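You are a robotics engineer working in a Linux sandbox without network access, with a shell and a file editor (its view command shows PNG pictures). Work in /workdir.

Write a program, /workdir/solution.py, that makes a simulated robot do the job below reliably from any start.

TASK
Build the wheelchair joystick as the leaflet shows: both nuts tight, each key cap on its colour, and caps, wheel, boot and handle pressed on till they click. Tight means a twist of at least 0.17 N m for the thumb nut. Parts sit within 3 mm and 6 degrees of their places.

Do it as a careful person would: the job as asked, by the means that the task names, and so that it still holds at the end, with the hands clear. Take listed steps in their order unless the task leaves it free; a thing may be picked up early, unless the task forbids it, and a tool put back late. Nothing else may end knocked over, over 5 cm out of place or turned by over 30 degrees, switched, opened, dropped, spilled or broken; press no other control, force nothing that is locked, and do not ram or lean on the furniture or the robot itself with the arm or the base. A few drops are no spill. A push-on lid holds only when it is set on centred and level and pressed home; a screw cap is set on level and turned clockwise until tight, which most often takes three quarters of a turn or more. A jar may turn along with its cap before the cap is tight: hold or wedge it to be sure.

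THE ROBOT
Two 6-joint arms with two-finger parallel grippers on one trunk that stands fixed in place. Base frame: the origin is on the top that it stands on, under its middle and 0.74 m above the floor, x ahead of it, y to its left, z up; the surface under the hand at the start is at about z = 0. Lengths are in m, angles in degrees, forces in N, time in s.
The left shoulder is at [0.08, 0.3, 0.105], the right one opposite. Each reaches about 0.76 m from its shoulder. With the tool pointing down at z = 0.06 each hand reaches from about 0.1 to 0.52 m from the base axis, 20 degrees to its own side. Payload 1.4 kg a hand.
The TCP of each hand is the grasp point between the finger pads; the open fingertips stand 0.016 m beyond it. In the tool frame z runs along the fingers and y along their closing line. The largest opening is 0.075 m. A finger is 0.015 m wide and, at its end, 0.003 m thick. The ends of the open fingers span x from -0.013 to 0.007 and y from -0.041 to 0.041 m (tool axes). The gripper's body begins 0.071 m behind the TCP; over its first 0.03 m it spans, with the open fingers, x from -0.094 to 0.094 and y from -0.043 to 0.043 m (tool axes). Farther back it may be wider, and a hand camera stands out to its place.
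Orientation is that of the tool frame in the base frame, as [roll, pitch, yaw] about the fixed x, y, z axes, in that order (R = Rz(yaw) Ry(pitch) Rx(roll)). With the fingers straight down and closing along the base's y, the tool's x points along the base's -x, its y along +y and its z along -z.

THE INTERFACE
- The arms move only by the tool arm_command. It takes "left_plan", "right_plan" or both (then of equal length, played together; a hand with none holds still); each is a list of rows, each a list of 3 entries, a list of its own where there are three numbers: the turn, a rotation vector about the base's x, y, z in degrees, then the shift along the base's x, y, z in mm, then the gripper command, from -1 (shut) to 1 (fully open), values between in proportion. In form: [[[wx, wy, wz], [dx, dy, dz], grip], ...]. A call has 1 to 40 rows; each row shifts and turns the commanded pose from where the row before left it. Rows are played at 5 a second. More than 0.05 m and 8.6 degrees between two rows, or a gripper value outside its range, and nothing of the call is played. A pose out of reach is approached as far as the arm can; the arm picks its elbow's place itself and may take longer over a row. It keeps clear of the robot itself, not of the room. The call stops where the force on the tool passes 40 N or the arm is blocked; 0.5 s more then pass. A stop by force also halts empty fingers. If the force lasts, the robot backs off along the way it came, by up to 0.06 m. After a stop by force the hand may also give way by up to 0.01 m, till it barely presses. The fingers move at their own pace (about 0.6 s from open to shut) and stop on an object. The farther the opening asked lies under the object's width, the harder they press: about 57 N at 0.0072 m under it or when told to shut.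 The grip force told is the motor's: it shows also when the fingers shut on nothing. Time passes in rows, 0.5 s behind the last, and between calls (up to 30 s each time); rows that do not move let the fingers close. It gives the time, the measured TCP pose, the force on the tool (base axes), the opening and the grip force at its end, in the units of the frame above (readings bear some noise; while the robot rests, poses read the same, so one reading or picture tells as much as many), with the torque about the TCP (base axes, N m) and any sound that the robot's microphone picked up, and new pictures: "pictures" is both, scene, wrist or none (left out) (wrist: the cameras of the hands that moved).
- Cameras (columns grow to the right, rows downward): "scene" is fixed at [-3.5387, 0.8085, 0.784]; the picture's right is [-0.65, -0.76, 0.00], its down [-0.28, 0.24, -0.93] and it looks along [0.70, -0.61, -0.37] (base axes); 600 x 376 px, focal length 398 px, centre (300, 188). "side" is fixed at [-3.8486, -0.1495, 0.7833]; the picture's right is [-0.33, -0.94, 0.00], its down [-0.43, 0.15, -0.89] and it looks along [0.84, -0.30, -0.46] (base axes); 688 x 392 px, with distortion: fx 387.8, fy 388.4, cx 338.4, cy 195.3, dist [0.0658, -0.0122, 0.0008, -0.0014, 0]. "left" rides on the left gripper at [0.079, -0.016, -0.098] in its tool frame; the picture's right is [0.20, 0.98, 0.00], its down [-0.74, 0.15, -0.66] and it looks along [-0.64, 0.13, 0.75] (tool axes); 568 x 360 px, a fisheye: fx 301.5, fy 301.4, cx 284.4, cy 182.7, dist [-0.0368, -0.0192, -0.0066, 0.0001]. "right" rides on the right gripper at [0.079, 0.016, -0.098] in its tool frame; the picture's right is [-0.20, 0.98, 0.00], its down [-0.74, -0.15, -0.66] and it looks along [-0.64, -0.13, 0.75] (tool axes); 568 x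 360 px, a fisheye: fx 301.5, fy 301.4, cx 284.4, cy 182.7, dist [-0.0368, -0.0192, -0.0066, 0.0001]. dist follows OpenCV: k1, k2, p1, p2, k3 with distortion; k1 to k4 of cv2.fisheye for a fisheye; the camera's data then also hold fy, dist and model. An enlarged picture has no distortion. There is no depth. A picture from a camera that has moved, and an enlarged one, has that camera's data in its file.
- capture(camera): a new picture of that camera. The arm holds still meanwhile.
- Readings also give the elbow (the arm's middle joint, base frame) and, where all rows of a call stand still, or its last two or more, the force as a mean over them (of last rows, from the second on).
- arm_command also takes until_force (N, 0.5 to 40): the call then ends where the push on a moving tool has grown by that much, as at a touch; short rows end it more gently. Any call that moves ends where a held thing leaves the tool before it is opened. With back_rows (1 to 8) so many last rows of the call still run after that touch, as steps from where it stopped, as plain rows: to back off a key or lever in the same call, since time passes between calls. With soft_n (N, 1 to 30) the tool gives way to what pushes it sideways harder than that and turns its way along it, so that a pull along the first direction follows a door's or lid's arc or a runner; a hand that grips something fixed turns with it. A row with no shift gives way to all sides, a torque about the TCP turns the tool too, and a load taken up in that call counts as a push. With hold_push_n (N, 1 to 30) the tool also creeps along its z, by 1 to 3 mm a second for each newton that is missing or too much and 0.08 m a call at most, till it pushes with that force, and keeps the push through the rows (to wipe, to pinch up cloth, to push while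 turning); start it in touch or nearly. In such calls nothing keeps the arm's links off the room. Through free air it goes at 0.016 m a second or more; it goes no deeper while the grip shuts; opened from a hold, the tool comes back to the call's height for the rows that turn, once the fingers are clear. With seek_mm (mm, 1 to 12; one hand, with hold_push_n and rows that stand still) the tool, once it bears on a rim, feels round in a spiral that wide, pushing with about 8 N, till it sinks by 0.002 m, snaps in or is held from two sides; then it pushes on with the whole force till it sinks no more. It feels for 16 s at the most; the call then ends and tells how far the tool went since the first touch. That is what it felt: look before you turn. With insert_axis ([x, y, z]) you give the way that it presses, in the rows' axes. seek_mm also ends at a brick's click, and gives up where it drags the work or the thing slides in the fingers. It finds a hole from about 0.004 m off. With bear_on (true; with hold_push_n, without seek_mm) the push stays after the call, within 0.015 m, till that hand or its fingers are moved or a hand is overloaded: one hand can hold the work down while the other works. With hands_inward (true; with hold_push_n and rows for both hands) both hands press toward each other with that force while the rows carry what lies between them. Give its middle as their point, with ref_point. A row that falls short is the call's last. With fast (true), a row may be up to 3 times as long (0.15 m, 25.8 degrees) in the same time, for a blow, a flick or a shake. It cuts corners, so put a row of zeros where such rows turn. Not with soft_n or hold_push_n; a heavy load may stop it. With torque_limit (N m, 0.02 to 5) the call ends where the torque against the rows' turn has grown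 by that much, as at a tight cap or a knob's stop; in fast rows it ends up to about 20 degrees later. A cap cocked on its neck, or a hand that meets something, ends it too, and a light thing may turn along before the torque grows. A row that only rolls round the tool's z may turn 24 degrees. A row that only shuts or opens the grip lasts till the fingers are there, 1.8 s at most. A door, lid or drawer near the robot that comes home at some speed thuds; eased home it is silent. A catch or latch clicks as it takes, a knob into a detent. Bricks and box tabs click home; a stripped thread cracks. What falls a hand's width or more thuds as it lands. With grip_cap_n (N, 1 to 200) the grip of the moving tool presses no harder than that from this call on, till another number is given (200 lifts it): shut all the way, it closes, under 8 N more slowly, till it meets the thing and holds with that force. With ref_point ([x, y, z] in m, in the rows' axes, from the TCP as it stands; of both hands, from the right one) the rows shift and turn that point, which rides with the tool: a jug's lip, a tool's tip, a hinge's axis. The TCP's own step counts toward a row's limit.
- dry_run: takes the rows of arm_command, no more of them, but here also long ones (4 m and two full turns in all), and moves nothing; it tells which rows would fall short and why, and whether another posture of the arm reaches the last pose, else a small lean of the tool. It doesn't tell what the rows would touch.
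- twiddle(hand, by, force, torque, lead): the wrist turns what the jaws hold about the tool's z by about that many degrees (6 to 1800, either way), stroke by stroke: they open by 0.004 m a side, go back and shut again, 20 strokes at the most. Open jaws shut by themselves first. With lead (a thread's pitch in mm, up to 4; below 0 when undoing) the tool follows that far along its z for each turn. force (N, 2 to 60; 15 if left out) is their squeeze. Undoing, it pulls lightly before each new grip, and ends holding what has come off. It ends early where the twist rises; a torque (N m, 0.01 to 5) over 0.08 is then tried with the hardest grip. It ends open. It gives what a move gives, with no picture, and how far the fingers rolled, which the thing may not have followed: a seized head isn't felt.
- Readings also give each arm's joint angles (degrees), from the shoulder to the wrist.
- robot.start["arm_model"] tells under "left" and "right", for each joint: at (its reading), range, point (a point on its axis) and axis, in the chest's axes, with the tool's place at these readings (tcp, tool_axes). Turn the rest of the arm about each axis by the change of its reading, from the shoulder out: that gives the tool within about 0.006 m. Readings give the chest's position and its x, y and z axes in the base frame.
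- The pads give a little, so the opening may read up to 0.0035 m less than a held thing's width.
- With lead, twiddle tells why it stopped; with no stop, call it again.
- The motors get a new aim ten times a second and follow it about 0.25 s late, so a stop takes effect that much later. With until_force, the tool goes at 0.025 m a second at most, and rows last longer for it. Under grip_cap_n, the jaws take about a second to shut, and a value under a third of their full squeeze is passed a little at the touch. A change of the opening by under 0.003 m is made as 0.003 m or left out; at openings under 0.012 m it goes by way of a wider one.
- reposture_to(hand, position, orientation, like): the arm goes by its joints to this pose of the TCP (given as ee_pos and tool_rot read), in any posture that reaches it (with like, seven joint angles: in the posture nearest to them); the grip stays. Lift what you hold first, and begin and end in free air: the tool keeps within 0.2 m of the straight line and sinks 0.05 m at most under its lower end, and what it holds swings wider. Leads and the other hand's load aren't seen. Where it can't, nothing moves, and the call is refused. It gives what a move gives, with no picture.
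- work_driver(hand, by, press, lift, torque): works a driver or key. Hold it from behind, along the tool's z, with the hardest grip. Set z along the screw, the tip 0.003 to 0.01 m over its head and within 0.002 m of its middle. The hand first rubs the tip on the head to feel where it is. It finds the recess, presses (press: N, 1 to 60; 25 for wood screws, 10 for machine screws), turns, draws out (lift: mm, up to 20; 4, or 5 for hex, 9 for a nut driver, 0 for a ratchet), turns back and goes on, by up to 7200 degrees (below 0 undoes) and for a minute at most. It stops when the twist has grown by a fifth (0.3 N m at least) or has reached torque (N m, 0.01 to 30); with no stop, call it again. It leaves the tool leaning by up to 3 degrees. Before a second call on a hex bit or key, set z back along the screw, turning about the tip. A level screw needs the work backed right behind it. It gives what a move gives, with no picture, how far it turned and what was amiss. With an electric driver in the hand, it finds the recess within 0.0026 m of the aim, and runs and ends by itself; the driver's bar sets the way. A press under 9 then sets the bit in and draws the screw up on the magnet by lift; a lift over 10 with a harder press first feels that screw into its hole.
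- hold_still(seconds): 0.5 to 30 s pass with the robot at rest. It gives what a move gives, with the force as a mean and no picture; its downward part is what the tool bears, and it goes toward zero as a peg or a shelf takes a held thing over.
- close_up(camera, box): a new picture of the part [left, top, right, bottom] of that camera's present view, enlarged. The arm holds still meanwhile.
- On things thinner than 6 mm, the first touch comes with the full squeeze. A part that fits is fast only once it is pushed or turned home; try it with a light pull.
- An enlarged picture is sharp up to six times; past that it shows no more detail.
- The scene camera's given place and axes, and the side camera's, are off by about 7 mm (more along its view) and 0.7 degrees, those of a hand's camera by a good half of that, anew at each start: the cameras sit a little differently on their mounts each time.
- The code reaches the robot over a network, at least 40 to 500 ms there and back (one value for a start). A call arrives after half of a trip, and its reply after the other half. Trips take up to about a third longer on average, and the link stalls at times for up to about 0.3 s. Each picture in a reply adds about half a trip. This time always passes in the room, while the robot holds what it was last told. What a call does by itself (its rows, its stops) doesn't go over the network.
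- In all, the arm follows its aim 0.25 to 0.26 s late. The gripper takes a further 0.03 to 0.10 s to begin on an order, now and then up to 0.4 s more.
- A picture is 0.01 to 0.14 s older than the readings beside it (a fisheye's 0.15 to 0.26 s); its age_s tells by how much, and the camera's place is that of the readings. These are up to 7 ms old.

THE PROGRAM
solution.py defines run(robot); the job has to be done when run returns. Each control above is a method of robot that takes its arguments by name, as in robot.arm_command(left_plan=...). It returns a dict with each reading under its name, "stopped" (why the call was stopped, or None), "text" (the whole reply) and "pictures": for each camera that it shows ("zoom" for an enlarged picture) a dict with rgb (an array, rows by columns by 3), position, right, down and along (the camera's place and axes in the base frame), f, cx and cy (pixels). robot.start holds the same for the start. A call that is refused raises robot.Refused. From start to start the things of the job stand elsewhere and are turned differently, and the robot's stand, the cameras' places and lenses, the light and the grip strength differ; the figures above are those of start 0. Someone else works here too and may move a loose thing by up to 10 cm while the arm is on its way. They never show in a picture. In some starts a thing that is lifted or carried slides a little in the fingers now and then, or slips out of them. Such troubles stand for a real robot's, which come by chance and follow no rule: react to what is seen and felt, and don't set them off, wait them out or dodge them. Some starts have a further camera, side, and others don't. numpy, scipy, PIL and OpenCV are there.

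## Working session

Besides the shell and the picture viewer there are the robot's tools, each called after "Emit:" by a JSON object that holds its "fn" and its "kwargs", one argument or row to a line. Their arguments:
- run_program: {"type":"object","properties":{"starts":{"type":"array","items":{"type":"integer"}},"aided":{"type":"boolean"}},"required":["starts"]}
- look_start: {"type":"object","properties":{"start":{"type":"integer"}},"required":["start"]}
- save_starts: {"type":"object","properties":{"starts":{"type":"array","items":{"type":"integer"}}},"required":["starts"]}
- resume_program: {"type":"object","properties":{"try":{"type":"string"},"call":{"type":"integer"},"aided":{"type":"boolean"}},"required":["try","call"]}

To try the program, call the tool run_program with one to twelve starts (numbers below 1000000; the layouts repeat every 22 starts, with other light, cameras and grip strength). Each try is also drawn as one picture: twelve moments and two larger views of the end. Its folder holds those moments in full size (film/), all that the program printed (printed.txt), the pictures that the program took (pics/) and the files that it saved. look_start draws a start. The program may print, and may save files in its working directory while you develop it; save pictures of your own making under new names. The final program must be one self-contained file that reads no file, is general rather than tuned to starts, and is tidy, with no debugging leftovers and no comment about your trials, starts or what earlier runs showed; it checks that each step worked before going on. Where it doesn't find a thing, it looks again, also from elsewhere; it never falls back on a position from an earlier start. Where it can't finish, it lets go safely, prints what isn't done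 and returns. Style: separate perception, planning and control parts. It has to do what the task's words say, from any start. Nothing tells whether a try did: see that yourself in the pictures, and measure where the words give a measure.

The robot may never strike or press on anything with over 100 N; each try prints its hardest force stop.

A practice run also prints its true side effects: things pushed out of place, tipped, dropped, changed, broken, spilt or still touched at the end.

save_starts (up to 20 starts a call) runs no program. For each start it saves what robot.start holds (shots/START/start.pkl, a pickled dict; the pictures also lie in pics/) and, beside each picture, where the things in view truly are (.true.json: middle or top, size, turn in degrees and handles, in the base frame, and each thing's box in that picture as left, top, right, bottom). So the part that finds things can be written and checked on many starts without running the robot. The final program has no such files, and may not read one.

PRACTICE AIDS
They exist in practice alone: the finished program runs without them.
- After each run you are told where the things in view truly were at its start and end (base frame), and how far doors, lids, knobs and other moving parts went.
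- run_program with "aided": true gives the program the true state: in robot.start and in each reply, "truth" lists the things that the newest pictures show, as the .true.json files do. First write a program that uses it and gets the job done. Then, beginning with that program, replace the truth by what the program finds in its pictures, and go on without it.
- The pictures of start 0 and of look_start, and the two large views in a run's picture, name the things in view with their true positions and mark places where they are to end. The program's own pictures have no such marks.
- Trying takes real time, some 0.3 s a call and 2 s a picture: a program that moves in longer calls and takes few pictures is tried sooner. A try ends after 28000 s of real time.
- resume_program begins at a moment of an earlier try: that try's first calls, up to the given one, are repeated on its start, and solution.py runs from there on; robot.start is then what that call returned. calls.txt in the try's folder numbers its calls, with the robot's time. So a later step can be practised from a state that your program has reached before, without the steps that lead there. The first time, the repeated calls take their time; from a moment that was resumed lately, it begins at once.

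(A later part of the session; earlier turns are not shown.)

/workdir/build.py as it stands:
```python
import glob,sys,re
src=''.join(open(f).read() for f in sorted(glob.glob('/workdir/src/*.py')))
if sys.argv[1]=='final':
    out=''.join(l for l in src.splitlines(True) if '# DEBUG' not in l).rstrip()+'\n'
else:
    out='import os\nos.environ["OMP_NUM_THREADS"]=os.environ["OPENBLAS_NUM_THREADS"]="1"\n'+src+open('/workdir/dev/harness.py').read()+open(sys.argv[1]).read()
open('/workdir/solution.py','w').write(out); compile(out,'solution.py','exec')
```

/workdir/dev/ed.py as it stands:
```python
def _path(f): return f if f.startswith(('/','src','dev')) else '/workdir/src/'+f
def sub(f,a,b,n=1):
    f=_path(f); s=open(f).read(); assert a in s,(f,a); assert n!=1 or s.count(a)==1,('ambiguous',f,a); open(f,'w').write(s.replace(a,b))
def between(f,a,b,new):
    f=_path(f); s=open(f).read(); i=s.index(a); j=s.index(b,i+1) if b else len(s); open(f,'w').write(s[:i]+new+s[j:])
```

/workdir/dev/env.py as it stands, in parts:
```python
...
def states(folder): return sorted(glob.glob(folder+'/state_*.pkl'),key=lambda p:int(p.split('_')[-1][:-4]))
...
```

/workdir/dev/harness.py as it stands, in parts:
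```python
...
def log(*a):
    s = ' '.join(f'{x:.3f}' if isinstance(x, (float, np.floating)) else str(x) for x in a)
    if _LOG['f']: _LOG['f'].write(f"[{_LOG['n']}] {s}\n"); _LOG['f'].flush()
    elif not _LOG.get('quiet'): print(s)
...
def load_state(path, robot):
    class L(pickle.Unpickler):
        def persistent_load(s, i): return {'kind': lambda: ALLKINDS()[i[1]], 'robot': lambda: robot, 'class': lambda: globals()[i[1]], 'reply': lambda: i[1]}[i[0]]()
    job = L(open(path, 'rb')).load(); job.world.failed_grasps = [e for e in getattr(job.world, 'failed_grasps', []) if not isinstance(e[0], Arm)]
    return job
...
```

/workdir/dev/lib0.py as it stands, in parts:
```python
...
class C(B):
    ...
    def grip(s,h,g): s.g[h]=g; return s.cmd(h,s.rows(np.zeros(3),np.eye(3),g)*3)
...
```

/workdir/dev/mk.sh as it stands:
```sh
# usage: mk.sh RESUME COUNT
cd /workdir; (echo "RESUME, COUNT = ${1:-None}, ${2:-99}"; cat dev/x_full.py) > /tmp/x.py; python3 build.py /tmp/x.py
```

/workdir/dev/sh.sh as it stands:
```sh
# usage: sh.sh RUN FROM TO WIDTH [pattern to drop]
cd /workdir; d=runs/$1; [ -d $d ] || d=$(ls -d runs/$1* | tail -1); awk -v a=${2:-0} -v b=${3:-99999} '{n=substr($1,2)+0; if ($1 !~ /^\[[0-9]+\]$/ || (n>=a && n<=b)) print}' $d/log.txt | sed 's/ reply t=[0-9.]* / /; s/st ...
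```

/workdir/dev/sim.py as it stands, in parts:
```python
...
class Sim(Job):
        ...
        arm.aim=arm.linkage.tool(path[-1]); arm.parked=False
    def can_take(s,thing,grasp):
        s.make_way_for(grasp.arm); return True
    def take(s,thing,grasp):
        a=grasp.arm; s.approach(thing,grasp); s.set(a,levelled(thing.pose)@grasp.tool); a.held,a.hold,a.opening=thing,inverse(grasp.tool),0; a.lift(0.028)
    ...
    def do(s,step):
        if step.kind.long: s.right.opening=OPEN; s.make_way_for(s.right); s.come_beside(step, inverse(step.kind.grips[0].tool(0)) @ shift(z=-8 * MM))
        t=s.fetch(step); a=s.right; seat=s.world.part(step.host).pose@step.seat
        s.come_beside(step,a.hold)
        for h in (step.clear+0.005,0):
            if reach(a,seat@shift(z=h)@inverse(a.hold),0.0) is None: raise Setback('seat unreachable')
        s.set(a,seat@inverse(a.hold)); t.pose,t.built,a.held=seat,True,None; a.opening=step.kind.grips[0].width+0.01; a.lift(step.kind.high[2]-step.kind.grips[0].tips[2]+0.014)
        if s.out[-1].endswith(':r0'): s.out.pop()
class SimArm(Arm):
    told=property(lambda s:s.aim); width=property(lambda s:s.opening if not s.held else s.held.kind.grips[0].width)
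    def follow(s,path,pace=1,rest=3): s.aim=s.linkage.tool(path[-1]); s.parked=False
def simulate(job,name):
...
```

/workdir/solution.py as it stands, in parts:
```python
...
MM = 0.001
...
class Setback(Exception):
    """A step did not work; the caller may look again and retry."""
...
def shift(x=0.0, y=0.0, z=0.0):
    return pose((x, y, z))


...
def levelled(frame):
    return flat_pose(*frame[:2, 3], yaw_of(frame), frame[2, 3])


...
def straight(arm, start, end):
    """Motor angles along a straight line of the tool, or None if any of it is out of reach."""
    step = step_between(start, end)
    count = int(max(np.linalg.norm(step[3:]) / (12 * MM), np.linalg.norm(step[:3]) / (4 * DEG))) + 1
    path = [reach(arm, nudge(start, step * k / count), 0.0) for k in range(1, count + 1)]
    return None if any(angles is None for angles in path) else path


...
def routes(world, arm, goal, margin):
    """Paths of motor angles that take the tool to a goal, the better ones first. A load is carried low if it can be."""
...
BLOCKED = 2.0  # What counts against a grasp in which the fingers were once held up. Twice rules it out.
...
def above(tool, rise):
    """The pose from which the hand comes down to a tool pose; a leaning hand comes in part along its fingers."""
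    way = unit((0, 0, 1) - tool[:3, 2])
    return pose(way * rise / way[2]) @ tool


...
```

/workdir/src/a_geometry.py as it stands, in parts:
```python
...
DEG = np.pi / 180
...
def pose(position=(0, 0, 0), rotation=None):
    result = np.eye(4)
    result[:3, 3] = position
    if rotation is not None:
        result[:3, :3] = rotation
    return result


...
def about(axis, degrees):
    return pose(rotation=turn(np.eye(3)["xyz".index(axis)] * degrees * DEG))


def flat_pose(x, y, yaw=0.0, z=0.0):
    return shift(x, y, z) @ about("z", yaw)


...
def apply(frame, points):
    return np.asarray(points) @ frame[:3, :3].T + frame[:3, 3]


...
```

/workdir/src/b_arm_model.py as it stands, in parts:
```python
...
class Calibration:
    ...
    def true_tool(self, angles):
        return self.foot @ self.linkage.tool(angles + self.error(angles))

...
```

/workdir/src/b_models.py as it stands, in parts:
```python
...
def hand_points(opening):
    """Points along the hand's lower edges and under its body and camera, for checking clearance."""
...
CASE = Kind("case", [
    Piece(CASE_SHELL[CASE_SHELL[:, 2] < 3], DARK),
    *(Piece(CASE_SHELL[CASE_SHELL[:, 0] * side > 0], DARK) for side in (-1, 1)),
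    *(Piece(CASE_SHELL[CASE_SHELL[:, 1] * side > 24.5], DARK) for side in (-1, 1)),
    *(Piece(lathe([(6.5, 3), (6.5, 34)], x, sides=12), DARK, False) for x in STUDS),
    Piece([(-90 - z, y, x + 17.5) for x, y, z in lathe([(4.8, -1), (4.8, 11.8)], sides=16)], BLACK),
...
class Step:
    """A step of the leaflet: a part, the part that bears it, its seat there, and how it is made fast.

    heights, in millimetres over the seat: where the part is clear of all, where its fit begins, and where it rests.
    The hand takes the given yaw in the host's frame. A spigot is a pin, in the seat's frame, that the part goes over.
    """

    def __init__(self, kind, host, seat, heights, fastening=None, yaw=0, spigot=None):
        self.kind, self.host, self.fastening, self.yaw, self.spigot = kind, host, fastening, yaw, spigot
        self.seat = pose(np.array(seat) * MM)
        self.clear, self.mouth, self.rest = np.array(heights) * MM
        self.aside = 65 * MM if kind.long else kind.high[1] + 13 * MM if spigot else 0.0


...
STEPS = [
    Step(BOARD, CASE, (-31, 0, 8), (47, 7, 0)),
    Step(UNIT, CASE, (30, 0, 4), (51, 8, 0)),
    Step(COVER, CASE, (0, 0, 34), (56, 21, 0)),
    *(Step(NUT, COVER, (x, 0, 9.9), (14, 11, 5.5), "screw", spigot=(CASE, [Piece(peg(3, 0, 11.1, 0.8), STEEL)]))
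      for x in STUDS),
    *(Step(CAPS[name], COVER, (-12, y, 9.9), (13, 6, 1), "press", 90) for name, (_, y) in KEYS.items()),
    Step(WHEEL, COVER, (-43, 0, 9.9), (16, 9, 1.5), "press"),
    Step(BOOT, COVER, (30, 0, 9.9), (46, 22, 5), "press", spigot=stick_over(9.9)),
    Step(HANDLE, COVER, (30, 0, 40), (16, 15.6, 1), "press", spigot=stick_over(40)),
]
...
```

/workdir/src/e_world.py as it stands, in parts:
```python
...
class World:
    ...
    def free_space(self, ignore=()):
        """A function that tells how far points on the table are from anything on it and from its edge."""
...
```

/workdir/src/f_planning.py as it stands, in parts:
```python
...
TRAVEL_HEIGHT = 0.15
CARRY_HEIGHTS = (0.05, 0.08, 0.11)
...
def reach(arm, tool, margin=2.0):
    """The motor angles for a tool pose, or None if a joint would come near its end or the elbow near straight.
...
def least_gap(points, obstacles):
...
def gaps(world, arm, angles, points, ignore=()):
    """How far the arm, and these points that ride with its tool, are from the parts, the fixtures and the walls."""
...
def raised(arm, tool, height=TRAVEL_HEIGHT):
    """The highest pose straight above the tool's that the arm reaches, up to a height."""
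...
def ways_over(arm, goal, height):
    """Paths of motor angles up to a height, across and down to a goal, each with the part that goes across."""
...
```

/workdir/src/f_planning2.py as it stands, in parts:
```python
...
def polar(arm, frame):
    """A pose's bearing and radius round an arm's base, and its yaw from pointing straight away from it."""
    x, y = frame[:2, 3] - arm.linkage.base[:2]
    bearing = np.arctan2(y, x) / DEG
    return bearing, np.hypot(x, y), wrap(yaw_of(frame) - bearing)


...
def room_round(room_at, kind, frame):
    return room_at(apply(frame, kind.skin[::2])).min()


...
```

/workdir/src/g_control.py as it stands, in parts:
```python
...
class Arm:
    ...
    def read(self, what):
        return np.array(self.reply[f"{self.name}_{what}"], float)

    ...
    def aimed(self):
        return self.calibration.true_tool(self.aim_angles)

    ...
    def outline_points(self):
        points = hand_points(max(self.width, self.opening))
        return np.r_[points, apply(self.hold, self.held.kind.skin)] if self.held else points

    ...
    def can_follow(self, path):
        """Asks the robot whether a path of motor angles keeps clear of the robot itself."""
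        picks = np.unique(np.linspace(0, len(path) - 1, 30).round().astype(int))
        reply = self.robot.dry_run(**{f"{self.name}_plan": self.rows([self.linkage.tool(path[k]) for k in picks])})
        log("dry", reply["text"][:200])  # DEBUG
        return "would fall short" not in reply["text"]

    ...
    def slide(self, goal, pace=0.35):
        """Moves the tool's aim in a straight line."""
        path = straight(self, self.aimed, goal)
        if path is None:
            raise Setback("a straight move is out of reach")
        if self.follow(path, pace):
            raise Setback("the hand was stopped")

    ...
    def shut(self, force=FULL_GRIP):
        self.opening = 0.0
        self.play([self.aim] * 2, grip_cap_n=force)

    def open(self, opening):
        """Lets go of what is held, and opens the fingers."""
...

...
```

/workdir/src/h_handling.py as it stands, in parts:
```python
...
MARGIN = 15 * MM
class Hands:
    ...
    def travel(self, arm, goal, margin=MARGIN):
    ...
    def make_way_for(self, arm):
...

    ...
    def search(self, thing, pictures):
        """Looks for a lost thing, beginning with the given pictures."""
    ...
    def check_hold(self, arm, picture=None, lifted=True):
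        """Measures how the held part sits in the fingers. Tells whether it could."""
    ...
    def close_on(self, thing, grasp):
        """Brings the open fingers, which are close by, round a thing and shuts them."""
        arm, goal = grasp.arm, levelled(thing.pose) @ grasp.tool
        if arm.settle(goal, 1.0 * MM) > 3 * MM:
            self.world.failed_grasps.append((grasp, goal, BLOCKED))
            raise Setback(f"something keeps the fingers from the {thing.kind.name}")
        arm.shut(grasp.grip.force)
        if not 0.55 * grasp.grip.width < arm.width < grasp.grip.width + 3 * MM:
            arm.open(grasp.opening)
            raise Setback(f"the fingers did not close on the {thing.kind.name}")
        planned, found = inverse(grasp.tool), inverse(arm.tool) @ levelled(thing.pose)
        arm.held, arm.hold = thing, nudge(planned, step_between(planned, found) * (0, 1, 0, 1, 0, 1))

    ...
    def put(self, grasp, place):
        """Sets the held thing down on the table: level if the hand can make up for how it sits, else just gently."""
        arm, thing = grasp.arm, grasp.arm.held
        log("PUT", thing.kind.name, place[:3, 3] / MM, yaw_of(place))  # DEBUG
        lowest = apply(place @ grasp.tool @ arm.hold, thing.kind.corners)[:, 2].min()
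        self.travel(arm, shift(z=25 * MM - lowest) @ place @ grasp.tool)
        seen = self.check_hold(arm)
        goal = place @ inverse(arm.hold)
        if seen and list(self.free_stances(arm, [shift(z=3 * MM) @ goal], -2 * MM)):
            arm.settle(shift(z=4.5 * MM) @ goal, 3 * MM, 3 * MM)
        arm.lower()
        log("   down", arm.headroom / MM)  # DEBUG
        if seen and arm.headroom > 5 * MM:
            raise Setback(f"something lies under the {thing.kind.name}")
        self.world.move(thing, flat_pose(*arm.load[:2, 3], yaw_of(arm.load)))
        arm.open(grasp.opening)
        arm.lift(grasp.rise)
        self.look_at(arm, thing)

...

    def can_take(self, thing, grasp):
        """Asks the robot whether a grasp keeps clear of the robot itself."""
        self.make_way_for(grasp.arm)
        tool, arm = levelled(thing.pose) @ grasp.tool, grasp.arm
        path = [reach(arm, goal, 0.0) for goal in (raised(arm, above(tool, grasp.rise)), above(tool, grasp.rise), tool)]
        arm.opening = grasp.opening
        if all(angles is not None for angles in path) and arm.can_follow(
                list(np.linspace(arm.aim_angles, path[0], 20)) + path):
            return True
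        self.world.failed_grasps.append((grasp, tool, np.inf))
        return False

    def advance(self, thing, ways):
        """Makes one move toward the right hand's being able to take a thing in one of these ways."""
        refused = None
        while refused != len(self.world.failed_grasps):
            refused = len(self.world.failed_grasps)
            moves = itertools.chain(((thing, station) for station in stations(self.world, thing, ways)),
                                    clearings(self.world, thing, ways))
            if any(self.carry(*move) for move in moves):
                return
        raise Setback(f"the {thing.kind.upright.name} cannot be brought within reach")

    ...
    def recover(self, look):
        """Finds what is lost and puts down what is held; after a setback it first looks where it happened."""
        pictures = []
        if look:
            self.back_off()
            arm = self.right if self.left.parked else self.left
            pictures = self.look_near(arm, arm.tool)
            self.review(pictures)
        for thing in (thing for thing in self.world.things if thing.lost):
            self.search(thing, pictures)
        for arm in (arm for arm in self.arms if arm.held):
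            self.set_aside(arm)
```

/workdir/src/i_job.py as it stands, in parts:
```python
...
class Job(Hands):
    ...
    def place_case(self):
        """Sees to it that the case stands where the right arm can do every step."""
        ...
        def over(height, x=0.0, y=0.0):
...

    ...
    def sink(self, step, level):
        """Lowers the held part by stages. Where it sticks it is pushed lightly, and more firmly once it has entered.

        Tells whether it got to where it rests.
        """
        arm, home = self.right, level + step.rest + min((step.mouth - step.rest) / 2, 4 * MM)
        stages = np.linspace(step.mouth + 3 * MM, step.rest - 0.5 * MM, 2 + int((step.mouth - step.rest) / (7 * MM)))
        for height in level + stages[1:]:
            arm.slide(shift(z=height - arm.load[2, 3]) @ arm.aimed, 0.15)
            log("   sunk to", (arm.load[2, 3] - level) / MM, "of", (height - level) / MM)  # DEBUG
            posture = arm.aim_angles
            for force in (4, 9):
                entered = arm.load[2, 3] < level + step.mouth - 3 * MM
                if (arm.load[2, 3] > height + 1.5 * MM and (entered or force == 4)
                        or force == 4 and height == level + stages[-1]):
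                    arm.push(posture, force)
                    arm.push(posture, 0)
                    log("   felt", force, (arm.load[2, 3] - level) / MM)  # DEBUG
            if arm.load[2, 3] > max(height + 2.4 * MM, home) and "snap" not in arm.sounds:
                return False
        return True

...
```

```bash
cd /workdir && cat > /tmp/t6.py <<'EOF'
import glob,re,numpy as np,collections
rows=[]
for d in sorted(glob.glob('/workdir/runs/03[56]_*')):
    L=open(d+'/log.txt').read().splitlines()
    for i,l in enumerate(L):
        if ' TAKE ' in l:
            zs=[];tz=None
            for j in range(i+1,min(i+60,len(L))):
                m=L[j]
                if 'SETBACK' in m: break
                if ' reply ' in m: zs.append(float(re.search(r' z=([-\d.]+)',m)[1])); tr=[x for x in L[max(j-3,0):j] if 'TRUTH' in x and x.split(']')[0]==m.split(']')[0]]
                if 'in hand' in m:
                    f=re.search(r'firm \[([^\]]*)\] ([\d.]+)',m); v=np.array(f[1].split(),float)
                    rows.append((zs[-1]-zs[-2],v[3],float(f[2]),d[14:]+l[:28],[x.split('moved')[1] for x in tr])); break
r=np.array([x[:3] for x in rows]); print(len(r),np.percentile(r[:,0],[0,2,10,25,50,75,90,98,100]))
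for x in sorted(rows,key=lambda x:-x[0])[:25]: print(round(x[0],1),x[1:])
print('x corr',np.percentile(r[:,1],[0,2,10,25,50,75,90,98,100]))
EOF
python3 /tmp/t6.py
```

```text
365 [-3.3   -2.    -1.3   -0.9   -0.3    0.     0.16   1.088  2.2  ]
2.2 (np.float64(-2.47), 0.723, '036_start40[713] TAKE speed wheel [358.', [' [0. 3. 3.]'])
2.0 (np.float64(-1.75), 0.606, '036_start22[637] TAKE red cap [ 528.3  ', [' [0. 0. 3.]'])
1.9 (np.float64(-1.48), 0.585, '036_start39[410] TAKE thumb nut [ 484.9', [' [1. 1. 2.]'])
1.8 (np.float64(0.75), 0.7, '036_start24[786] TAKE lying handle [ 36', [' [ 1. -1.  0.]'])
1.6 (np.float64(0.41), 0.752, '035_start15[624] TAKE red cap [381.98 -', [' [-1.  0.  0.]'])
1.4 (np.float64(0.56), 0.796, '035_start13[744] TAKE rubber boot [ 357', [' [-1.  1.  0.]'])
1.3 (np.float64(-1.55), 0.611, '035_start4[532] TAKE green cap [ 194.9', [' [-1. -1.  0.]'])
1.2 (np.float64(1.44), 0.981, '036_start22[423] TAKE thumb nut [ 130.7', [' [-1. -2.  0.]'])
0.8 (np.float64(-0.15), 0.775, '035_start16[775] TAKE lying handle [227', [' [0. 1. 1.]'])
0.8 (np.float64(0.77), 0.938, '035_start6[629] TAKE red cap [ 477.89 ', [' [0. 1. 0.]'])
0.8 (np.float64(0.13), 0.786, '036_start23[652] TAKE green cap [346.24', [' [ 1. -1.  0.]'])
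0.8 (np.float64(0.76), 0.843, '036_start34[211] TAKE stick unit [154.0', [' [-1.  0.  0.]'])
0.8 (np.float64(-0.09), 0.657, '036_start41[598] TAKE yellow cap [ 450.', [' [0. 1. 0.]'])
0.7 (np.float64(2.28), 0.822, '035_start2[732] TAKE lying handle [ 49', [' [-2.  1.  1.]'])
0.7 (np.float64(2.31), 0.528, '036_start24[768] TAKE lying handle [ 49', [' [-2.  1.  3.]'])
0.7 (np.float64(0.26), 0.719, '036_start24[610] TAKE green cap [ 403.5', [' [0. 0. 1.]'])
0.6 (np.float64(0.28), 0.857, '035_start2[434] TAKE thumb nut [ 288.6', [])
0.6 (np.float64(-0.44), 0.565, '036_start34[808] TAKE rubber boot [227.', [])
0.6 (np.float64(0.07), 0.877, '035_start2[173] TAKE circuit board [ 3', [' [-1. -1.  1.]'])
0.5 (np.float64(-0.14), 0.72, '036_start22[280] TAKE thumb nut [323.6 ', [])
0.4 (np.float64(0.64), 0.738, '035_start3[578] TAKE green cap [ 156.1', [])
0.4 (np.float64(1.43), 0.596, '035_start4[724] TAKE lying handle [ 20', [' [-1.  0.  1.]'])
0.4 (np.float64(0.23), 0.687, '036_start40[683] TAKE red cap [ 180.09 ', [' [0. 1. 0.]'])
0.4 (np.float64(0.3), 0.819, '036_start40[781] TAKE lying handle [ 86', [])
0.3 (np.float64(-0.57), 0.749, '036_start23[855] TAKE handle [260.93 -7', [' [-1.  1.  0.]'])
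x corr [-2.47   -1.52   -0.866  -0.39    0.01    0.45    0.944   1.9996  2.41  ]
```

```bash
cd /workdir && n=$(grep "SETBACK the cover" runs/036_start37/log.txt | sed -E 's/^\[([0-9]+)\].*/\1/'); sh dev/sh.sh 036_start37 $((n-13)) $((n)) 170 "candidate|miss|dry|stick unit|circuit"; n=$(grep "SETBACK the circuit" runs/036_start34/log.txt | sed -E 's/^\[([0-9]+)\].*/\1/'); sh dev/sh.sh 036_start34 $((n-4)) $((n)) 170 "candidate|miss|dry"; n=$(grep "SETBACK the cover" runs/036_start34/log.txt | sed -E 's/^\[([0-9]+)\].*/\1/'); sh dev/sh.sh 036_start34 $((n-4)) $((n)) 170 "candidate|miss|dry"
```

```text
[589] TRUTH thumb nut [395. -433. 52.] yaw 100.000 tilt 0 moved [-1. 0. 0.]
[589] TRUTH joystick cover [322. -409. 43.] yaw -18.000 tilt 0 moved [0. 1. -1.]
[589] right z=63.0 lag=[-5.63 -8.23 0.78 29.53 -17.66 29.23] F=[2.7 -2.4 12.2] Tz=[-0.05 0.27 0.03] w=20 gf=56.2 
[590] TRUTH thumb nut [395. -432. 51.] yaw -101.000 tilt 0 moved [0. 1. -1.]
[590] TRUTH joystick case [322. -406. 28.] yaw -19.000 tilt 0 moved [0. 3. 0.]
[590] TRUTH joystick cover [322. -406. 43.] yaw -20.000 tilt 0 moved [0. 3. 0.]
[590] TRUTH thumb nut [249. -380. 50.] yaw -81.000 tilt 0 moved [0. 5. 0.]
[590] right z=62.2 lag=[-2.76 -7.31 -0.47 30.89 -4.45 27.53] F=[0.6 -1.3 14.2] Tz=[0.03 -0.08 0.07] w=20 gf=56.1 
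[591] TRUTH joystick cover [322. -406. 44.] yaw -20.000 tilt 0 moved [0. 0. 1.]
[591] right z=64.5 lag=[-1.67 1.56 -0.03 -0.61 1.1 -1.33] F=[-1.7 -0.7 0.8] Tz=[-0.09 -0.14 0. ] w=20 gf=55.6 
[591] stroke 99.891 -99.944 height 0.864 None
[592] right z=64.4 lag=[-1.31 1.16 -0.02 0.89 1.6 -1.43] F=[-0.1 -1. 1.1] Tz=[-0.03 0.05 0.01] w=33 gf=0.1 
[593] right z=63.0 lag=[1.06 -0.35 -0.16 3.21 4.21 -3.23] F=[0.3 -0.5 0.8] Tz=[0.01 0. -0.04] w=33 gf=0.0 
[594] look cover [-0.02 -0.02 -1.33 -0.64 3.29 -0.21] 0.971 0.959 470.643 z 34.530
[594] seated thumb nut [-0.08 -0.22 0. 0.57 0.86 0.31] 0.718 0.589
[595] right z=64.1 lag=[1.29 -0.56 0.17 3.26 4.83 -3.56] F=[1.2 -0.3 -0.5] Tz=[0.02 -0.02 -0.01] w=33 gf=0.0 
[596] TRUTH thumb nut [394. -432. 51.] yaw -101.000 tilt 0 moved [-1. 0. 0.]
[596] right z=64.5 lag=[1.07 -0.63 0.17 3.96 4.93 -3.16] F=[1.1 -0.1 -0.7] Tz=[-0.03 0.05 0. ] w=21 gf=56.6 
[597] TRUTH thumb nut [394. -431. 51.] yaw -101.000 tilt 0 moved [0. 1. 0.]
[597] TRUTH joystick cover [322. -406. 43.] yaw -20.000 tilt 0 moved [0. 0. -1.]
[597] right z=61.8 lag=[-5.65 -7.93 0.69 28.83 -17.65 28.21] F=[1.8 -2. 11.3] Tz=[-0.07 0.11 0.03] w=21 gf=56.1 
[598] TRUTH thumb nut [393. -429. 51.] yaw 61.000 tilt 0 moved [-1. 2. 0.]
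[598] TRUTH joystick case [322. -398. 28.] yaw -24.000 tilt 0 moved [0. 8. 0.]
[598] TRUTH joystick cover [322. -398. 43.] yaw -24.000 tilt 0 moved [0. 8. 0.]
[598] TRUTH thumb nut [251. -367. 50.] yaw -85.000 tilt 0 moved [2. 13. 0.]
[598] right z=61.2 lag=[-2.39 -7.18 -0.09 30.67 -3.24 26.98] F=[0.2 -1.7 13.6] Tz=[-0.07 -0.38 0.06] w=21 gf=56.1 
[599] TRUTH joystick cover [322. -398. 44.] yaw -24.000 tilt 0 moved [0. 0. 1.]
[599] TRUTH joystick case [323. -397. 28.] yaw -24.000 tilt 0 moved [1. 1. 0.]
[599] TRUTH thumb nut [252. -366. 50.] yaw -85.000 tilt 0 moved [1. 1. 0.]
[599] right z=63.8 lag=[-1.28 1.9 -0.13 -0.99 2.71 -1.57] F=[0.2 -1.2 0.6] Tz=[-0.01 -0.07 -0.03] w=21 gf=55.5 
[599] stroke 98.421 -100.036 height 0.314 None
[600] right z=63.5 lag=[-1.29 1.68 -0.12 0.71 3.41 -1.87] F=[-0.3 -1.6 -0.6] Tz=[-0.01 0.05 0.03] w=33 gf=0.1 
[601] right z=62.8 lag=[0.98 -0.51 -0.21 2.26 5.37 -3.28] F=[0.5 -0.5 -0.5] Tz=[0.02 0.01 -0.03] w=33 gf=0.1 
[602] look cover [-0.08 -0.19 3.88 -3.06 -1.43 -0.5 ] 0.145 0.126 73.880 z 34.032
[602] SETBACK the cover is not where it was
[156] TRUTH circuit board [306. 199. 34.] yaw 2.000 tilt 1 moved [-2. 0. 24.]
[156] left z=51.6 lag=[0.17 0.11 0.17 -2.65 0.12 -1.03] F=[0. 0.2 -0.3] Tz=[-0.02 -0.03 0.01] w=17 gf=49.9 
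[156] PUT circuit board [257.01 -47.74 0. ] 52.000
[158] TRUTH circuit board [266. -42. 39.] yaw 54.000 tilt 1 moved [-40. -241. 5.]
[158] left z=57.4 lag=[-0.2 -0.15 0.13 -0. -0.45 3.82] F=[-0.1 1.2 -0.4] Tz=[-0.02 0. -0.02] w=17 gf=50.0 
[159] in hand circuit board firm [0.16 0. 0.1 -0.01 0.05 0.02] 0.917 slid [0.16 0. 0.1 -0.01 0.05 0.02] 0.917
[160] TRUTH circuit board [267. -41. 10.] yaw 54.000 tilt 0 moved [1. 1. -29.]
[160] left z=36.8 lag=[-0.64 -0.12 0.22 0.97 -2.75 7.74] F=[0.3 -0.9 2.7] Tz=[0.02 -0.01 -0.01] w=0 gf=38.7 stop=stopped in row 8 (left hand): the held thing left the too
[160] SETBACK the circuit board slipped out of the fingers
[281] TRUTH joystick cover [313. 408. 34.] yaw -27.000 tilt 0 moved [0. 0. 24.]
[281] left z=41.8 lag=[-0.21 0.49 -0.04 -2.67 0.66 -2.75] F=[-0.4 -0.9 -2.1] Tz=[0. -0.03 0.02] w=55 gf=50.1 
[281] PUT cover [300.89 -32.37 0. ] 8.000
[283] TRUTH joystick cover [312. -22. 35.] yaw 10.000 tilt 1 moved [-1. -430. 1.]
[283] left z=43.5 lag=[-0.06 -0.3 -0.09 1.32 1.55 1.01] F=[-0.3 -0.3 0.7] Tz=[0.02 0. 0.01] w=55 gf=49.7 
[284] in hand cover firm [0.09 0.11 -0.07 0.02 0. -0.01] 0.925 slid [0.09 0.11 -0.07 0.02 0. -0.01] 0.925
[285] TRUTH joystick cover [311. -34. 10.] yaw 10.000 tilt 0 moved [-1. -12. -25.]
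[285] left z=27.1 lag=[-0.27 -0.11 -0.04 1.37 2.09 6.36] F=[-0.3 0.1 1.1] Tz=[0.05 0.02 0. ] w=0 gf=38.4 stop=stopped in row 7 (left hand): the held thing left the tool; 
[285] SETBACK the cover slipped out of the fingers
```

```bash
cd /workdir && cat > /tmp/t7.py <<'EOF'
import glob,re,numpy as np,collections
res=collections.defaultdict(list)
for d in sorted(glob.glob('/workdir/runs/03[456]_*')):
    step=None; last=None; probes=0
    for l in open(d+'/log.txt'):
        if ' STEP ' in l or 'STATE' in l:
            if step and last is not None: res[step].append((last,probes,d[14:]))
            step=l.split('STEP ')[1].strip() if ' STEP ' in l else None; last=None; probes=0
            if step and 'cap' in step: step='cap'
        m=re.search(r'felt \d (\S+)',l)
        if m: last=float(m[1])
        m=re.search(r'sunk to (\S+) of (\S+)',l)
        if m: probes+=1; last=float(m[1])
for k,v in res.items():
    a=np.array([x[0] for x in v]); p=np.array([x[1] for x in v]); print(k,len(a),np.percentile(a,[0,5,25,50,75,95,100]).round(1),'stages',np.bincount(p).tolist(),[(round(x[0],1),x[2]) for x in sorted(v)[-3:]])
EOF
python3 /tmp/t7.py
```

```text
circuit board 34 [-0.2  0.   0.5  0.7  0.9  1.3  1.4] stages [0, 0, 30, 2, 0, 0, 2] [(1.2, '036_start37'), (1.4, '034_start14'), (1.4, '034_start2')]
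stick unit 40 [0.  0.5 1.  1.5 2.  2.6 3.4] stages [0, 0, 30, 1, 1, 0, 0, 0, 0, 0, 0, 0, 0, 0, 0, 0, 0, 1, 0, 0, 0, 0, 3, 0, 3, 1] [(2.6, '034_start8'), (2.9, '034_start8'), (3.4, '034_start2')]
cover 33 [-0.3  0.1  0.5  0.7  1.1  1.6  1.7] stages [0, 0, 0, 0, 28, 3, 1, 0, 1] [(1.6, '036_start23'), (1.6, '034_start2'), (1.7, '036_start24')]
thumb nut 67 [ 3.8  4.8  5.2  5.6  5.9  6.7 11.9] stages [0, 62, 2, 1, 0, 0, 0, 0, 0, 0, 0, 0, 0, 2] [(7.1, '034_start9'), (7.9, '034_start1'), (11.9, '034_start14')]
cap 98 [-0.3  0.5  0.9  1.3  1.6  2.2  6.9] stages [0, 94, 1, 0, 0, 0, 0, 0, 0, 0, 0, 0, 0, 3] [(4.0, '034_start2'), (4.7, '034_start2'), (6.9, '034_start2')]
speed wheel 31 [-0.5  0.5  0.9  1.3  1.6  2.1  2.3] stages [0, 0, 31] [(1.9, '036_start33'), (2.3, '036_start32'), (2.3, '035_start2')]
rubber boot 31 [1.3 1.3 2.3 2.9 4.8 5.9 6.3] stages [0, 0, 0, 30, 0, 0, 1] [(5.8, '034_start18'), (5.9, '035_start8'), (6.3, '036_start22')]
handle 31 [0.1 0.4 0.8 0.9 1.3 1.7 1.9] stages [0, 0, 0, 24, 5, 1, 0, 1] [(1.7, '035_start4'), (1.7, '035_start8'), (1.9, '034_start14')]
```

```bash
cd /workdir && cp -r src src_bak10 && cat > /tmp/e.py <<'EOF'
exec(open('/workdir/dev/ed.py').read())
sub('g_control.py','''        points = hand_points(max(self.width, self.opening))
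''','''        points = hand_points(self.opening or self.width)
''')
sub('h_handling.py','''        arm.shut(grasp.grip.force)
        if not 0.55 * grasp.grip.width < arm.width < grasp.grip.width + 3 * MM:
            arm.open(grasp.opening)
            raise Setback(f"the fingers did not close on the {thing.kind.name}")
''','''        height = arm.tool[2, 3]
        arm.shut(grasp.grip.force)
        if not 0.55 * grasp.grip.width < arm.width < grasp.grip.width + 3 * MM:
            arm.open(grasp.opening)
            raise Setback(f"the fingers did not close on the {thing.kind.name}")
        if arm.tool[2, 3] > height + 0.5 * MM:  # The arm has crept up, and may have lifted the thing.
            arm.slide(shift(z=height - arm.tool[2, 3] - 3 * MM) @ arm.aimed, 0.15)
''')
between('h_handling.py','    def can_take(self, thing, grasp):','    def advance(','''    def can_take(self, thing, grasp):
        """Whether there is a way into a grasp that the robot itself finds clear."""
        self.make_way_for(grasp.arm)
        tool, arm = levelled(thing.pose) @ grasp.tool, grasp.arm
        arm.opening = grasp.opening
        descent = straight(arm, above(tool, grasp.rise), tool)
        ways = itertools.islice(routes(self.world, arm, above(tool, grasp.rise), MARGIN), 3)
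        if descent and any(arm.can_follow(path + descent) for path in ways):
            return True
        self.world.failed_grasps.append((grasp, tool, np.inf))
        return False

''')
sub('h_handling.py','''        self.travel(arm, shift(z=25 * MM - lowest) @ place @ grasp.tool)
        seen = self.check_hold(arm)
''','''        try:
            self.travel(arm, shift(z=25 * MM - lowest) @ place @ grasp.tool)
        except Setback:
            self.world.failed_grasps.append((grasp, place @ grasp.tool, BLOCKED))
            raise
        seen = self.check_hold(arm)
''')
sub('b_models.py','''    heights, in millimetres over the seat: where the part is clear of all, where its fit begins, and where it rests.
    The hand takes the given yaw in the host's frame. A spigot is a pin, in the seat's frame, that the part goes over.
''','''    heights, in millimetres over the seat: where the part is clear of all, where its fit begins, under which it is
    surely in, and where it rests. The hand takes the given yaw in the host's frame. A spigot is a pin, in the seat's
    frame, that the part goes over.
''')
sub('b_models.py','self.clear, self.mouth, self.rest =','self.clear, self.mouth, self.home, self.rest =')
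for a,b in (('(47, 7, 0)','(47, 7, 3.5, 0)'),('(51, 8, 0)','(51, 8, 4, 0)'),('(56, 21, 0)','(56, 21, 4, 0)'),('(14, 11, 5.5)','(14, 11, 7.6, 5.5)'),
            ('(13, 6, 1)','(13, 6, 3.5, 1)'),('(16, 9, 1.5)','(16, 9, 5.2, 1.5)'),('(46, 22, 5)','(46, 22, 9, 5)'),('(16, 15.6, 1)','(16, 15.6, 5, 1)')): sub('b_models.py',a,b)
sub('i_job.py','''        arm, home = self.right, level + step.rest + min((step.mouth - step.rest) / 2, 4 * MM)
''','''        arm = self.right
''')
sub('i_job.py','max(height + 2.4 * MM, home)','max(height + 2.4 * MM, level + step.home)')
EOF
python3 /tmp/e.py; python3 build.py final && awk 'length>120{print FILENAME": "FNR": "$0}' solution.py; grep -n "outline_points\|\.opening" src/*.py | grep -v "grasp.opening\b.*grasp.opening" | cut -c1-170
```

```text
src/c_pictures.py:19:        self.calibration = self.table_colour = self.told_tool = self.opening = self.load = None
src/c_pictures.py:32:        return hand_model(round(self.opening / MM)), self.tool
src/e_finding.py:197:    pieces = squashed(kind, hold, picture.opening) if kind is BOOT else kind.pieces
src/f_planning.py:83:    points = arm.outline_points()
src/f_planning.py:112:    points, tight = arm.outline_points(), []
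src/f_planning.py:149:        self.opening = min(grip.width + spare, OPEN)
src/f_planning.py:171:    points = hand_points(grasp.opening)
src/f_planning.py:188:                if failed.arm is grasp.arm and failed.opening <= grasp.opening
src/g_control.py:13:        self.aim, self.opening, self.pushed, self.sag = self.told, OPEN, np.zeros(3), 0.0
src/g_control.py:59:    def outline_points(self):
src/g_control.py:60:        points = hand_points(self.opening or self.width)
src/g_control.py:79:        return [[(step[:3] / DEG).tolist(), (step[3:] / MM).tolist(), 2 * self.opening / OPEN - 1] for step in steps]
src/g_control.py:168:        self.opening = 0.0
src/g_control.py:173:        self.held, self.opening = None, min(opening, OPEN)
src/g_control.py:191:        picture.calibration, picture.opening, picture.told_tool = self.calibration, self.width, self.told
src/h_handling.py:33:            if angles is not None and clearance(self.world, arm, angles, arm.outline_points()) >= margin:
src/h_handling.py:114:        arm.opening = arm.opening if arm.held else OPEN
src/h_handling.py:186:            arm.open(grasp.opening)
src/h_handling.py:196:        grasp.arm.opening = grasp.opening
src/h_handling.py:204:        log("TAKE", thing.kind.name, thing.pose[:3, 3] / MM, grasp.arm.name, grasp.yaw, grasp.lean, grasp.opening / MM)  # DEBUG
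src/h_handling.py:231:        arm.open(grasp.opening)
src/h_handling.py:250:        arm.opening = grasp.opening
src/h_handling.py:284:            if arm.opening == 0 and (not arm.held or arm.held.built and arm.held.kind is not CASE):
src/i_job.py:87:        arm.opening = OPEN
src/i_job.py:205:        arm.open(grasp.opening)
```

```bash
cd /workdir && cat > /tmp/t8.py <<'EOF'
import glob,re,numpy as np
for d in sorted(glob.glob('/workdir/runs/03[1456]_*')):
    L=open(d+'/log.txt').read().splitlines(); take=None
    for i,l in enumerate(L):
        if ' TAKE ' in l: take=i
        if 'not where it was' in l and take and i-take<12:
            tr=[x for x in L[take:i+40] if 'TRUTH' in x and np.linalg.norm(np.array(re.search(r'moved \[([^\]]*)\]',x)[1].split(),float))>8]
            print(d[14:],L[take][:50],[re.sub(r'\s+',' ',x)[:110] for x in tr[:1]])
EOF
python3 /tmp/t8.py
```

```text
031_start0 [156] TAKE circuit board [ 184.39 -267.38    0.09] ['[158] TRUTH circuit board [ 140. -275. 10.] yaw -87.000 tilt 0 moved [-57. -11. 0.]']
031_start1 [865] TAKE case [ 220.98 -498.88   -0.33] right 0  []
031_start1 [888] TAKE case [ 221.2  -498.72   -0.47] right 0  ['[920] TRUTH joystick case [ 238. -493. 46.] yaw -65.000 tilt 1 moved [ 0. 0. 18.]']
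031_start12 [257] TAKE speed wheel [ 407.18 -124.03    0.13] r ['[289] TRUTH speed wheel [ 417. -111. 30.] yaw 35.000 tilt 0 moved [ 0. 0. 22.]']
031_start4 [690] TAKE rubber boot [ 354.26 -303.27    0.06] r []
031_start4 [713] TAKE rubber boot [ 354.19 -303.46   -0.74] r []
031_start4 [736] TAKE rubber boot [ 354.18 -303.32   -0.69] r []
031_start4 [759] TAKE rubber boot [ 354.04 -303.61   -0.55] r []
031_start4 [782] TAKE rubber boot [ 353.92 -303.3    -0.53] r []
031_start4 [805] TAKE rubber boot [ 354.13 -303.32   -0.5 ] r []
031_start6 [388] TAKE thumb nut [ 520.69 -455.     -0.09] rig ['[421] TRUTH thumb nut [ 601. -166. 24.] yaw 178.000 tilt 1 moved [-10. -2. 17.]']
031_start6 [698] TAKE rubber boot [ 253.95 -243.97    0.23] r ['[730] TRUTH rubber boot [ 260. -248. 40.] yaw 26.000 tilt 0 moved [-1. 0. 27.]']
034_start0 [153] TAKE circuit board [ 184.66 -267.6     0.02] ['[155] TRUTH circuit board [ 123. -203. 10.] yaw -83.000 tilt 0 moved [-74. 61. 0.]']
034_start18 [456] TAKE thumb nut [401.38  28.54  -0.18] right  ['[458] TRUTH thumb nut [415. 115. 7.] yaw -39.000 tilt 0 moved [27. 77. 0.]']
034_start2 [476] TAKE cover [234.47 -43.94   0.03] right 0 0  ['[478] TRUTH joystick cover [307. -37. 10.] yaw -44.000 tilt 0 moved [57. 3. 0.]']
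034_start2 [918] TAKE red cap [ 498.84 -361.44   -0.07] right ['[950] TRUTH key cap [ 543. -350. 38.] yaw -71.000 tilt 94 moved [20. 0. 31.]']
035_start13 [581] TAKE green cap [ 234.98 -282.35    0.  ] rig ['[583] TRUTH key cap [ 164. -304. 6.] yaw 164.000 tilt 0 moved [-75. -19. 0.]']
035_start7 [544] TAKE yellow cap [ 447.76 -328.03    0.11] ri ['[546] TRUTH key cap [ 474. -259. 6.] yaw 67.000 tilt 0 moved [33. 72. 0.]']
036_start22 [257] TAKE thumb nut [373.83 -31.17  -0.2 ] right  ['[259] TRUTH thumb nut [331. 58. 7.] yaw 32.000 tilt 0 moved [-51. 82. 0.]']
036_start24 [587] TAKE green cap [ 347.16 -149.97   -0.15] rig ['[589] TRUTH key cap [ 423. -112. 6.] yaw 101.000 tilt 0 moved [58. 32. 0.]']
036_start37 [167] TAKE circuit board [105.1  171.84  -0.01] ri ['[169] TRUTH circuit board [201. 220. 10.] yaw -128.000 tilt 0 moved [86. 47. 0.]']
```

```bash
cd /workdir && grep -nE "key cap" runs/034_start2/log.txt | head -8 | cut -c1-150; sh dev/sh.sh 034_start2 916 921 170 "candidate|miss|dry"; grep -E "FOUND|TAKE|PUT|STEP|SETBACK" runs/034_start2/log.txt | sed -n '/STEP red/,/STEP speed/p' | cut -c1-120
```

```text
1566:[829]       TRUTH key cap [ 365. -143.    6.] yaw 96.000 tilt 0 moved [0. 1. 0.]
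1569:[831]       TRUTH key cap [ 363. -145.   28.] yaw 96.000 tilt 0 moved [-2. -2. 22.]
1572:[833]       TRUTH key cap [ 250. -528.   67.] yaw 123.000 tilt 1 moved [-113. -383.   39.]
1576:[836]       TRUTH key cap [ 251. -527.   66.] yaw 123.000 tilt 0 moved [ 1.  1. -1.]
1579:[837]       TRUTH key cap [ 253. -528.   61.] yaw 123.000 tilt 0 moved [ 2. -1. -5.]
1582:[838]       TRUTH key cap [ 251. -527.   59.] yaw 123.000 tilt 0 moved [-2.  1. -2.]
1589:[841]       TRUTH key cap [ 252. -527.   59.] yaw 123.000 tilt 0 moved [1. 0. 0.]
1592:[842]       TRUTH key cap [ 252. -527.   60.] yaw 123.000 tilt 0 moved [0. 0. 1.]
[916] right z=138.1 lag=[-0.97 0.06 -0.01 -2.87 -0.37 -1.82] F=[-0.2 -0.1 0.2] Tz=[-0.04 0.02 -0.02] w=75 gf=0.0 
[917] review lying handle [-0.06 0.14 0.11 1.72 -0.34 -2.57] 0.835 0.808
[917] review rubber boot [0.07 0.04 -7.17 -0.39 -0.17 -0.58] 0.876 0.811
[917] review speed wheel [-0.02 -0.04 5.75 -0.84 -0.8 -0.97] 0.888 0.849
[917] review red cap [0. 0. 0. 0. 0. 0.] 0.000 0.000
[917] FOUND red cap [498.84 -361.44 -0.07] -2.848
[917] STEP red cap
[918] TAKE red cap [498.84 -361.44 -0.07] right 330 0 36.000
[920] right z=32.0 lag=[-0.2 2.3 0.35 -7.36 0.31 -12.76] F=[-0.6 -0.2 -2.2] Tz=[0. 0.02 0.02] w=36 gf=0.0 
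[921] look red cap [-0. 0. -0.97 5.84 -1.88 0.08] 0.341 0.152 17.870 z 0.010
[921] SETBACK the red cap is not where it was

[889] STEP red cap
[890] TAKE red cap [ 532.16 -371.02   -0.04] right 270 0 36.000
[898] SETBACK a straight move is out of reach
[917] FOUND red cap [ 498.84 -361.44   -0.07] -2.848
[917] STEP red cap
[918] TAKE red cap [ 498.84 -361.44   -0.07] right 330 0 36.000
[921] SETBACK the red cap is not where it was
[940] FOUND red cap [ 498.59 -361.43   -0.07] -1.680
[940] STEP red cap
[941] TAKE red cap [ 498.59 -361.43   -0.07] right 15 0 36.000
[1062] SETBACK the red cap does not go into its seat
[1082] FOUND lying handle [ 499.65 -305.19   -0.06] 24.388
[1082] PUT red cap [ 314.51 -459.08    0.  ] -122.000
[1090] STEP red cap
[1091] TAKE red cap [ 316.09 -459.06    0.08] right 90 0 36.000
[1204] SETBACK the red cap does not go into its seat
[1224] PUT red cap [ 314.51 -459.08    0.  ] -122.000
[1232] STEP red cap
[1233] TAKE red cap [ 315.28 -458.79    0.05] right 90 0 36.000
[1347] SETBACK the red cap does not go into its seat
[1367] PUT red cap [ 314.51 -459.08    0.  ] -122.000
[1375] STEP red cap
[1376] TAKE red cap [ 314.25 -457.29    0.05] right 90 0 36.000
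[1485] SETBACK the red cap does not go into its seat
[1486] PUT red cap [ 314.51 -459.08    0.  ] -122.000
```

```bash
cd /workdir && python3 - <<'EOF'
s=open('/workdir/dev/sim.py').read()
s=s.replace('''    def can_take(s,thing,grasp):
        s.make_way_for(grasp.arm); return True
''','')
s=s.replace('''    def follow(s,path''','''    def can_follow(s,path): return True
    def follow(s,path''')
open('/workdir/dev/sim.py','w').write(s)
EOF
cat > dev/fuzz.py <<'EOF'
exec(open('/workdir/dev/sim.py').read().split("if __name__")[0])
import traceback
RUNS=[d for d in sorted(glob.glob('/workdir/runs/03[4-9]_*')+glob.glob('/workdir/runs/04*')) if states(d)]
def make(seed):
    rng=np.random.default_rng(seed); lay=seed%22
    own=[d for d in RUNS if int(d.split('start')[1])%22==lay]
    if not own: return None,None,None
    d=own[rng.integers(len(own))]; job=load_state(states(d)[0],None); w=job.world
    if any(t.lost for t in w.things): return None,None,None
    other=load_state(states(RUNS[rng.integers(len(RUNS))])[0],None)
    for a,b in zip(job.arms,other.arms):
        a.calibration.values[:12]=b.calibration.values[:12]; a.sag=0
    off=flat_pose(*rng.normal(0,3*MM,2),rng.normal(0,0.4))
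    for t in w.things: t.pose=off@t.pose@flat_pose(*rng.normal(0,0.5*MM,2),rng.uniform(0,360) if not t.kind.period else rng.normal(0,0.5))
    return job,rng,d
def disturb(job,rng,kind):
    w=job.world; t=[t for t in w.things if t.kind.upright is kind and (kind is CASE or not t.built)][0]; room_at=w.free_space([t])
    for _ in range(40):
        a=rng.uniform(0,2*np.pi); f=shift(*(rng.uniform(.05,.1)*np.array([np.cos(a),np.sin(a)])))@t.pose@about('z',rng.normal(0,10))
        r=min(polar(arm,f)[1] for arm in job.arms)
        if room_round(room_at,t.kind,f)>12*MM and 0.1<r<0.6 and f[0,3]>0.05 and least_gap(apply(f,t.kind.skin),w.fixtures)>0.03:
            t.pose=f; job.out.append(f'[moved {kind.name} {(f[:2,3]/MM).round()}]'); return
def fuzz(seed):
    job,rng,d=make(seed)
    if job is None: return
    job.__class__=Sim; job.out=[]; t0=time.time()
    for a in job.arms: a.__class__=SimArm
    when=rng.integers(-1,11) if rng.random()<.7 else None
    try:
        if when==-1: disturb(job,rng,CASE)
        for i,step in enumerate(STEPS):
            if i==when: disturb(job,rng,step.kind)
            job.place_case(); job.do(step)
        res='ok'
    except Setback as e: res='FAIL '+str(e)
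    except Exception: res='CRASH '+traceback.format_exc()[-400:]
    print(seed,d[14:],res,f'{time.time()-t0:.0f}s',len(job.world.failed_grasps),' '.join(job.out),flush=True)
    return job
if __name__=='__main__':
    for seed in range(int(sys.argv[1]),int(sys.argv[2]),int(sys.argv[3])): fuzz(seed)
EOF
(timeout 2400 python3 dev/fuzz.py 0 200 2 > /tmp/f1.txt 2>&1 &  timeout 2400 python3 dev/fuzz.py 1 200 2 > /tmp/f2.txt 2>&1; wait); cat /tmp/f1.txt /tmp/f2.txt | grep -c " ok "; cat /tmp/f1.txt /tmp/f2.txt | grep -v " ok " | cut -c1-420
```

```text
Still running in the background as job /tmp/bash_jobs.1000/8cbae45c0f06 (pid 11167).
```

```bash
cat /tmp/f1.txt /tmp/f2.txt | grep -c " ok "; cat /tmp/f1.txt /tmp/f2.txt | grep -v " ok " | cut -c1-520; cat /tmp/f1.txt /tmp/f2.txt | grep " ok " | awk '$5>0' | cut -c1-300
```

```text
79
```

```bash
kill -- -$(cat /tmp/bash_jobs.1000/8cbae45c0f06/pid) 2>/dev/null; pkill -f fuzz.py; cat /tmp/f1.txt /tmp/f2.txt | grep -c " ok "; cat /tmp/f1.txt /tmp/f2.txt | grep -v " ok " | cut -c1-520; cat /tmp/f1.txt /tmp/f2.txt | grep " ok " | awk '$5>0' | cut -c1-300; cat /tmp/f1.txt /tmp/f2.txt | grep -o "[a-z]*:[rl][-0-9~]*![0-9.]*" | sort | uniq -c | sort -k1nr | head -20; cd /workdir; sh dev/mk.sh
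```

```text
118
128 036_start40 FAIL no way right 31s 0 case:l0>(64,0.38) case:r0>(-12,0.29) board:l0>(64,0.30) unit:l0>(60,0.30) cover:l0>(64,0.34) [moved handle [131. -87.]] handle:r-33~
134 036_start24 FAIL no way right 13s 0 case:r0>(-51,0.29) board:r-15
105 035_start17 ok 32s 2 case:r0>(-24,0.29) board:r-28>(76,0.30) yellow:r32>(-4,0.30) [moved handle [ 131. -486.]] handle:r-33>(-56,0.30)
      1 board:l-36!3.7
      1 board:l-42!3.7
      1 handle:r-33~!3.1
      1 handle:r-33~!3.5
      1 nut:r-36!3.4
      1 nut:r-42!3.0
      1 nut:r-42!3.2
      1 nut:r-42!3.5
      1 nut:r-42!3.6
```

```bash
cd /workdir && cat > /tmp/t9.py <<'EOF'
exec(open('/workdir/dev/fuzz.py').read().split("if __name__")[0])
old=Sim.travel
def travel(s,arm,goal,margin=MARGIN):
    try: old(s,arm,goal,margin)
    except Setback:
        w=s.world; pts=arm.outline_points()
        print('from',arm.aimed[:3,3]/MM,arm.aim_angles/DEG,'to',goal[:3,3]/MM,reach(arm,goal,0.0))
        top=raised(arm,arm.aimed); print('top',top[:3,3]/MM,'over',raised(arm,goal)[:3,3]/MM)
        for h in (*CARRY_HEIGHTS,TRAVEL_HEIGHT):
          for path,across in ways_over(arm,goal,h):
            room=np.array([(*gaps(w,arm,a,pts),apply(arm.calibration.true_tool(a),pts)[:,2].min()-10*MM) for a in across])/MM
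            print(h,len(across),room.min(0),room.argmin(0),room[0],room[-1])
        raise
Sim.travel=travel
fuzz(128); fuzz(134)
EOF
python3 /tmp/t9.py
```

```text
Traceback (most recent call last):
  File "/tmp/t9.py", line 1, in <module>
    exec(open('/workdir/dev/fuzz.py').read().split("if __name__")[0])
    ~~~~^^^^^^^^^^^^^^^^^^^^^^^^^^^^^^^^^^^^^^^^^^^^^^^^^^^^^^^^^^^^^
  File "<string>", line 1
    exec(open('/workdir/dev/sim.py').read().split("
                                                  ^
SyntaxError: unterminated string literal (detected at line 1)
```

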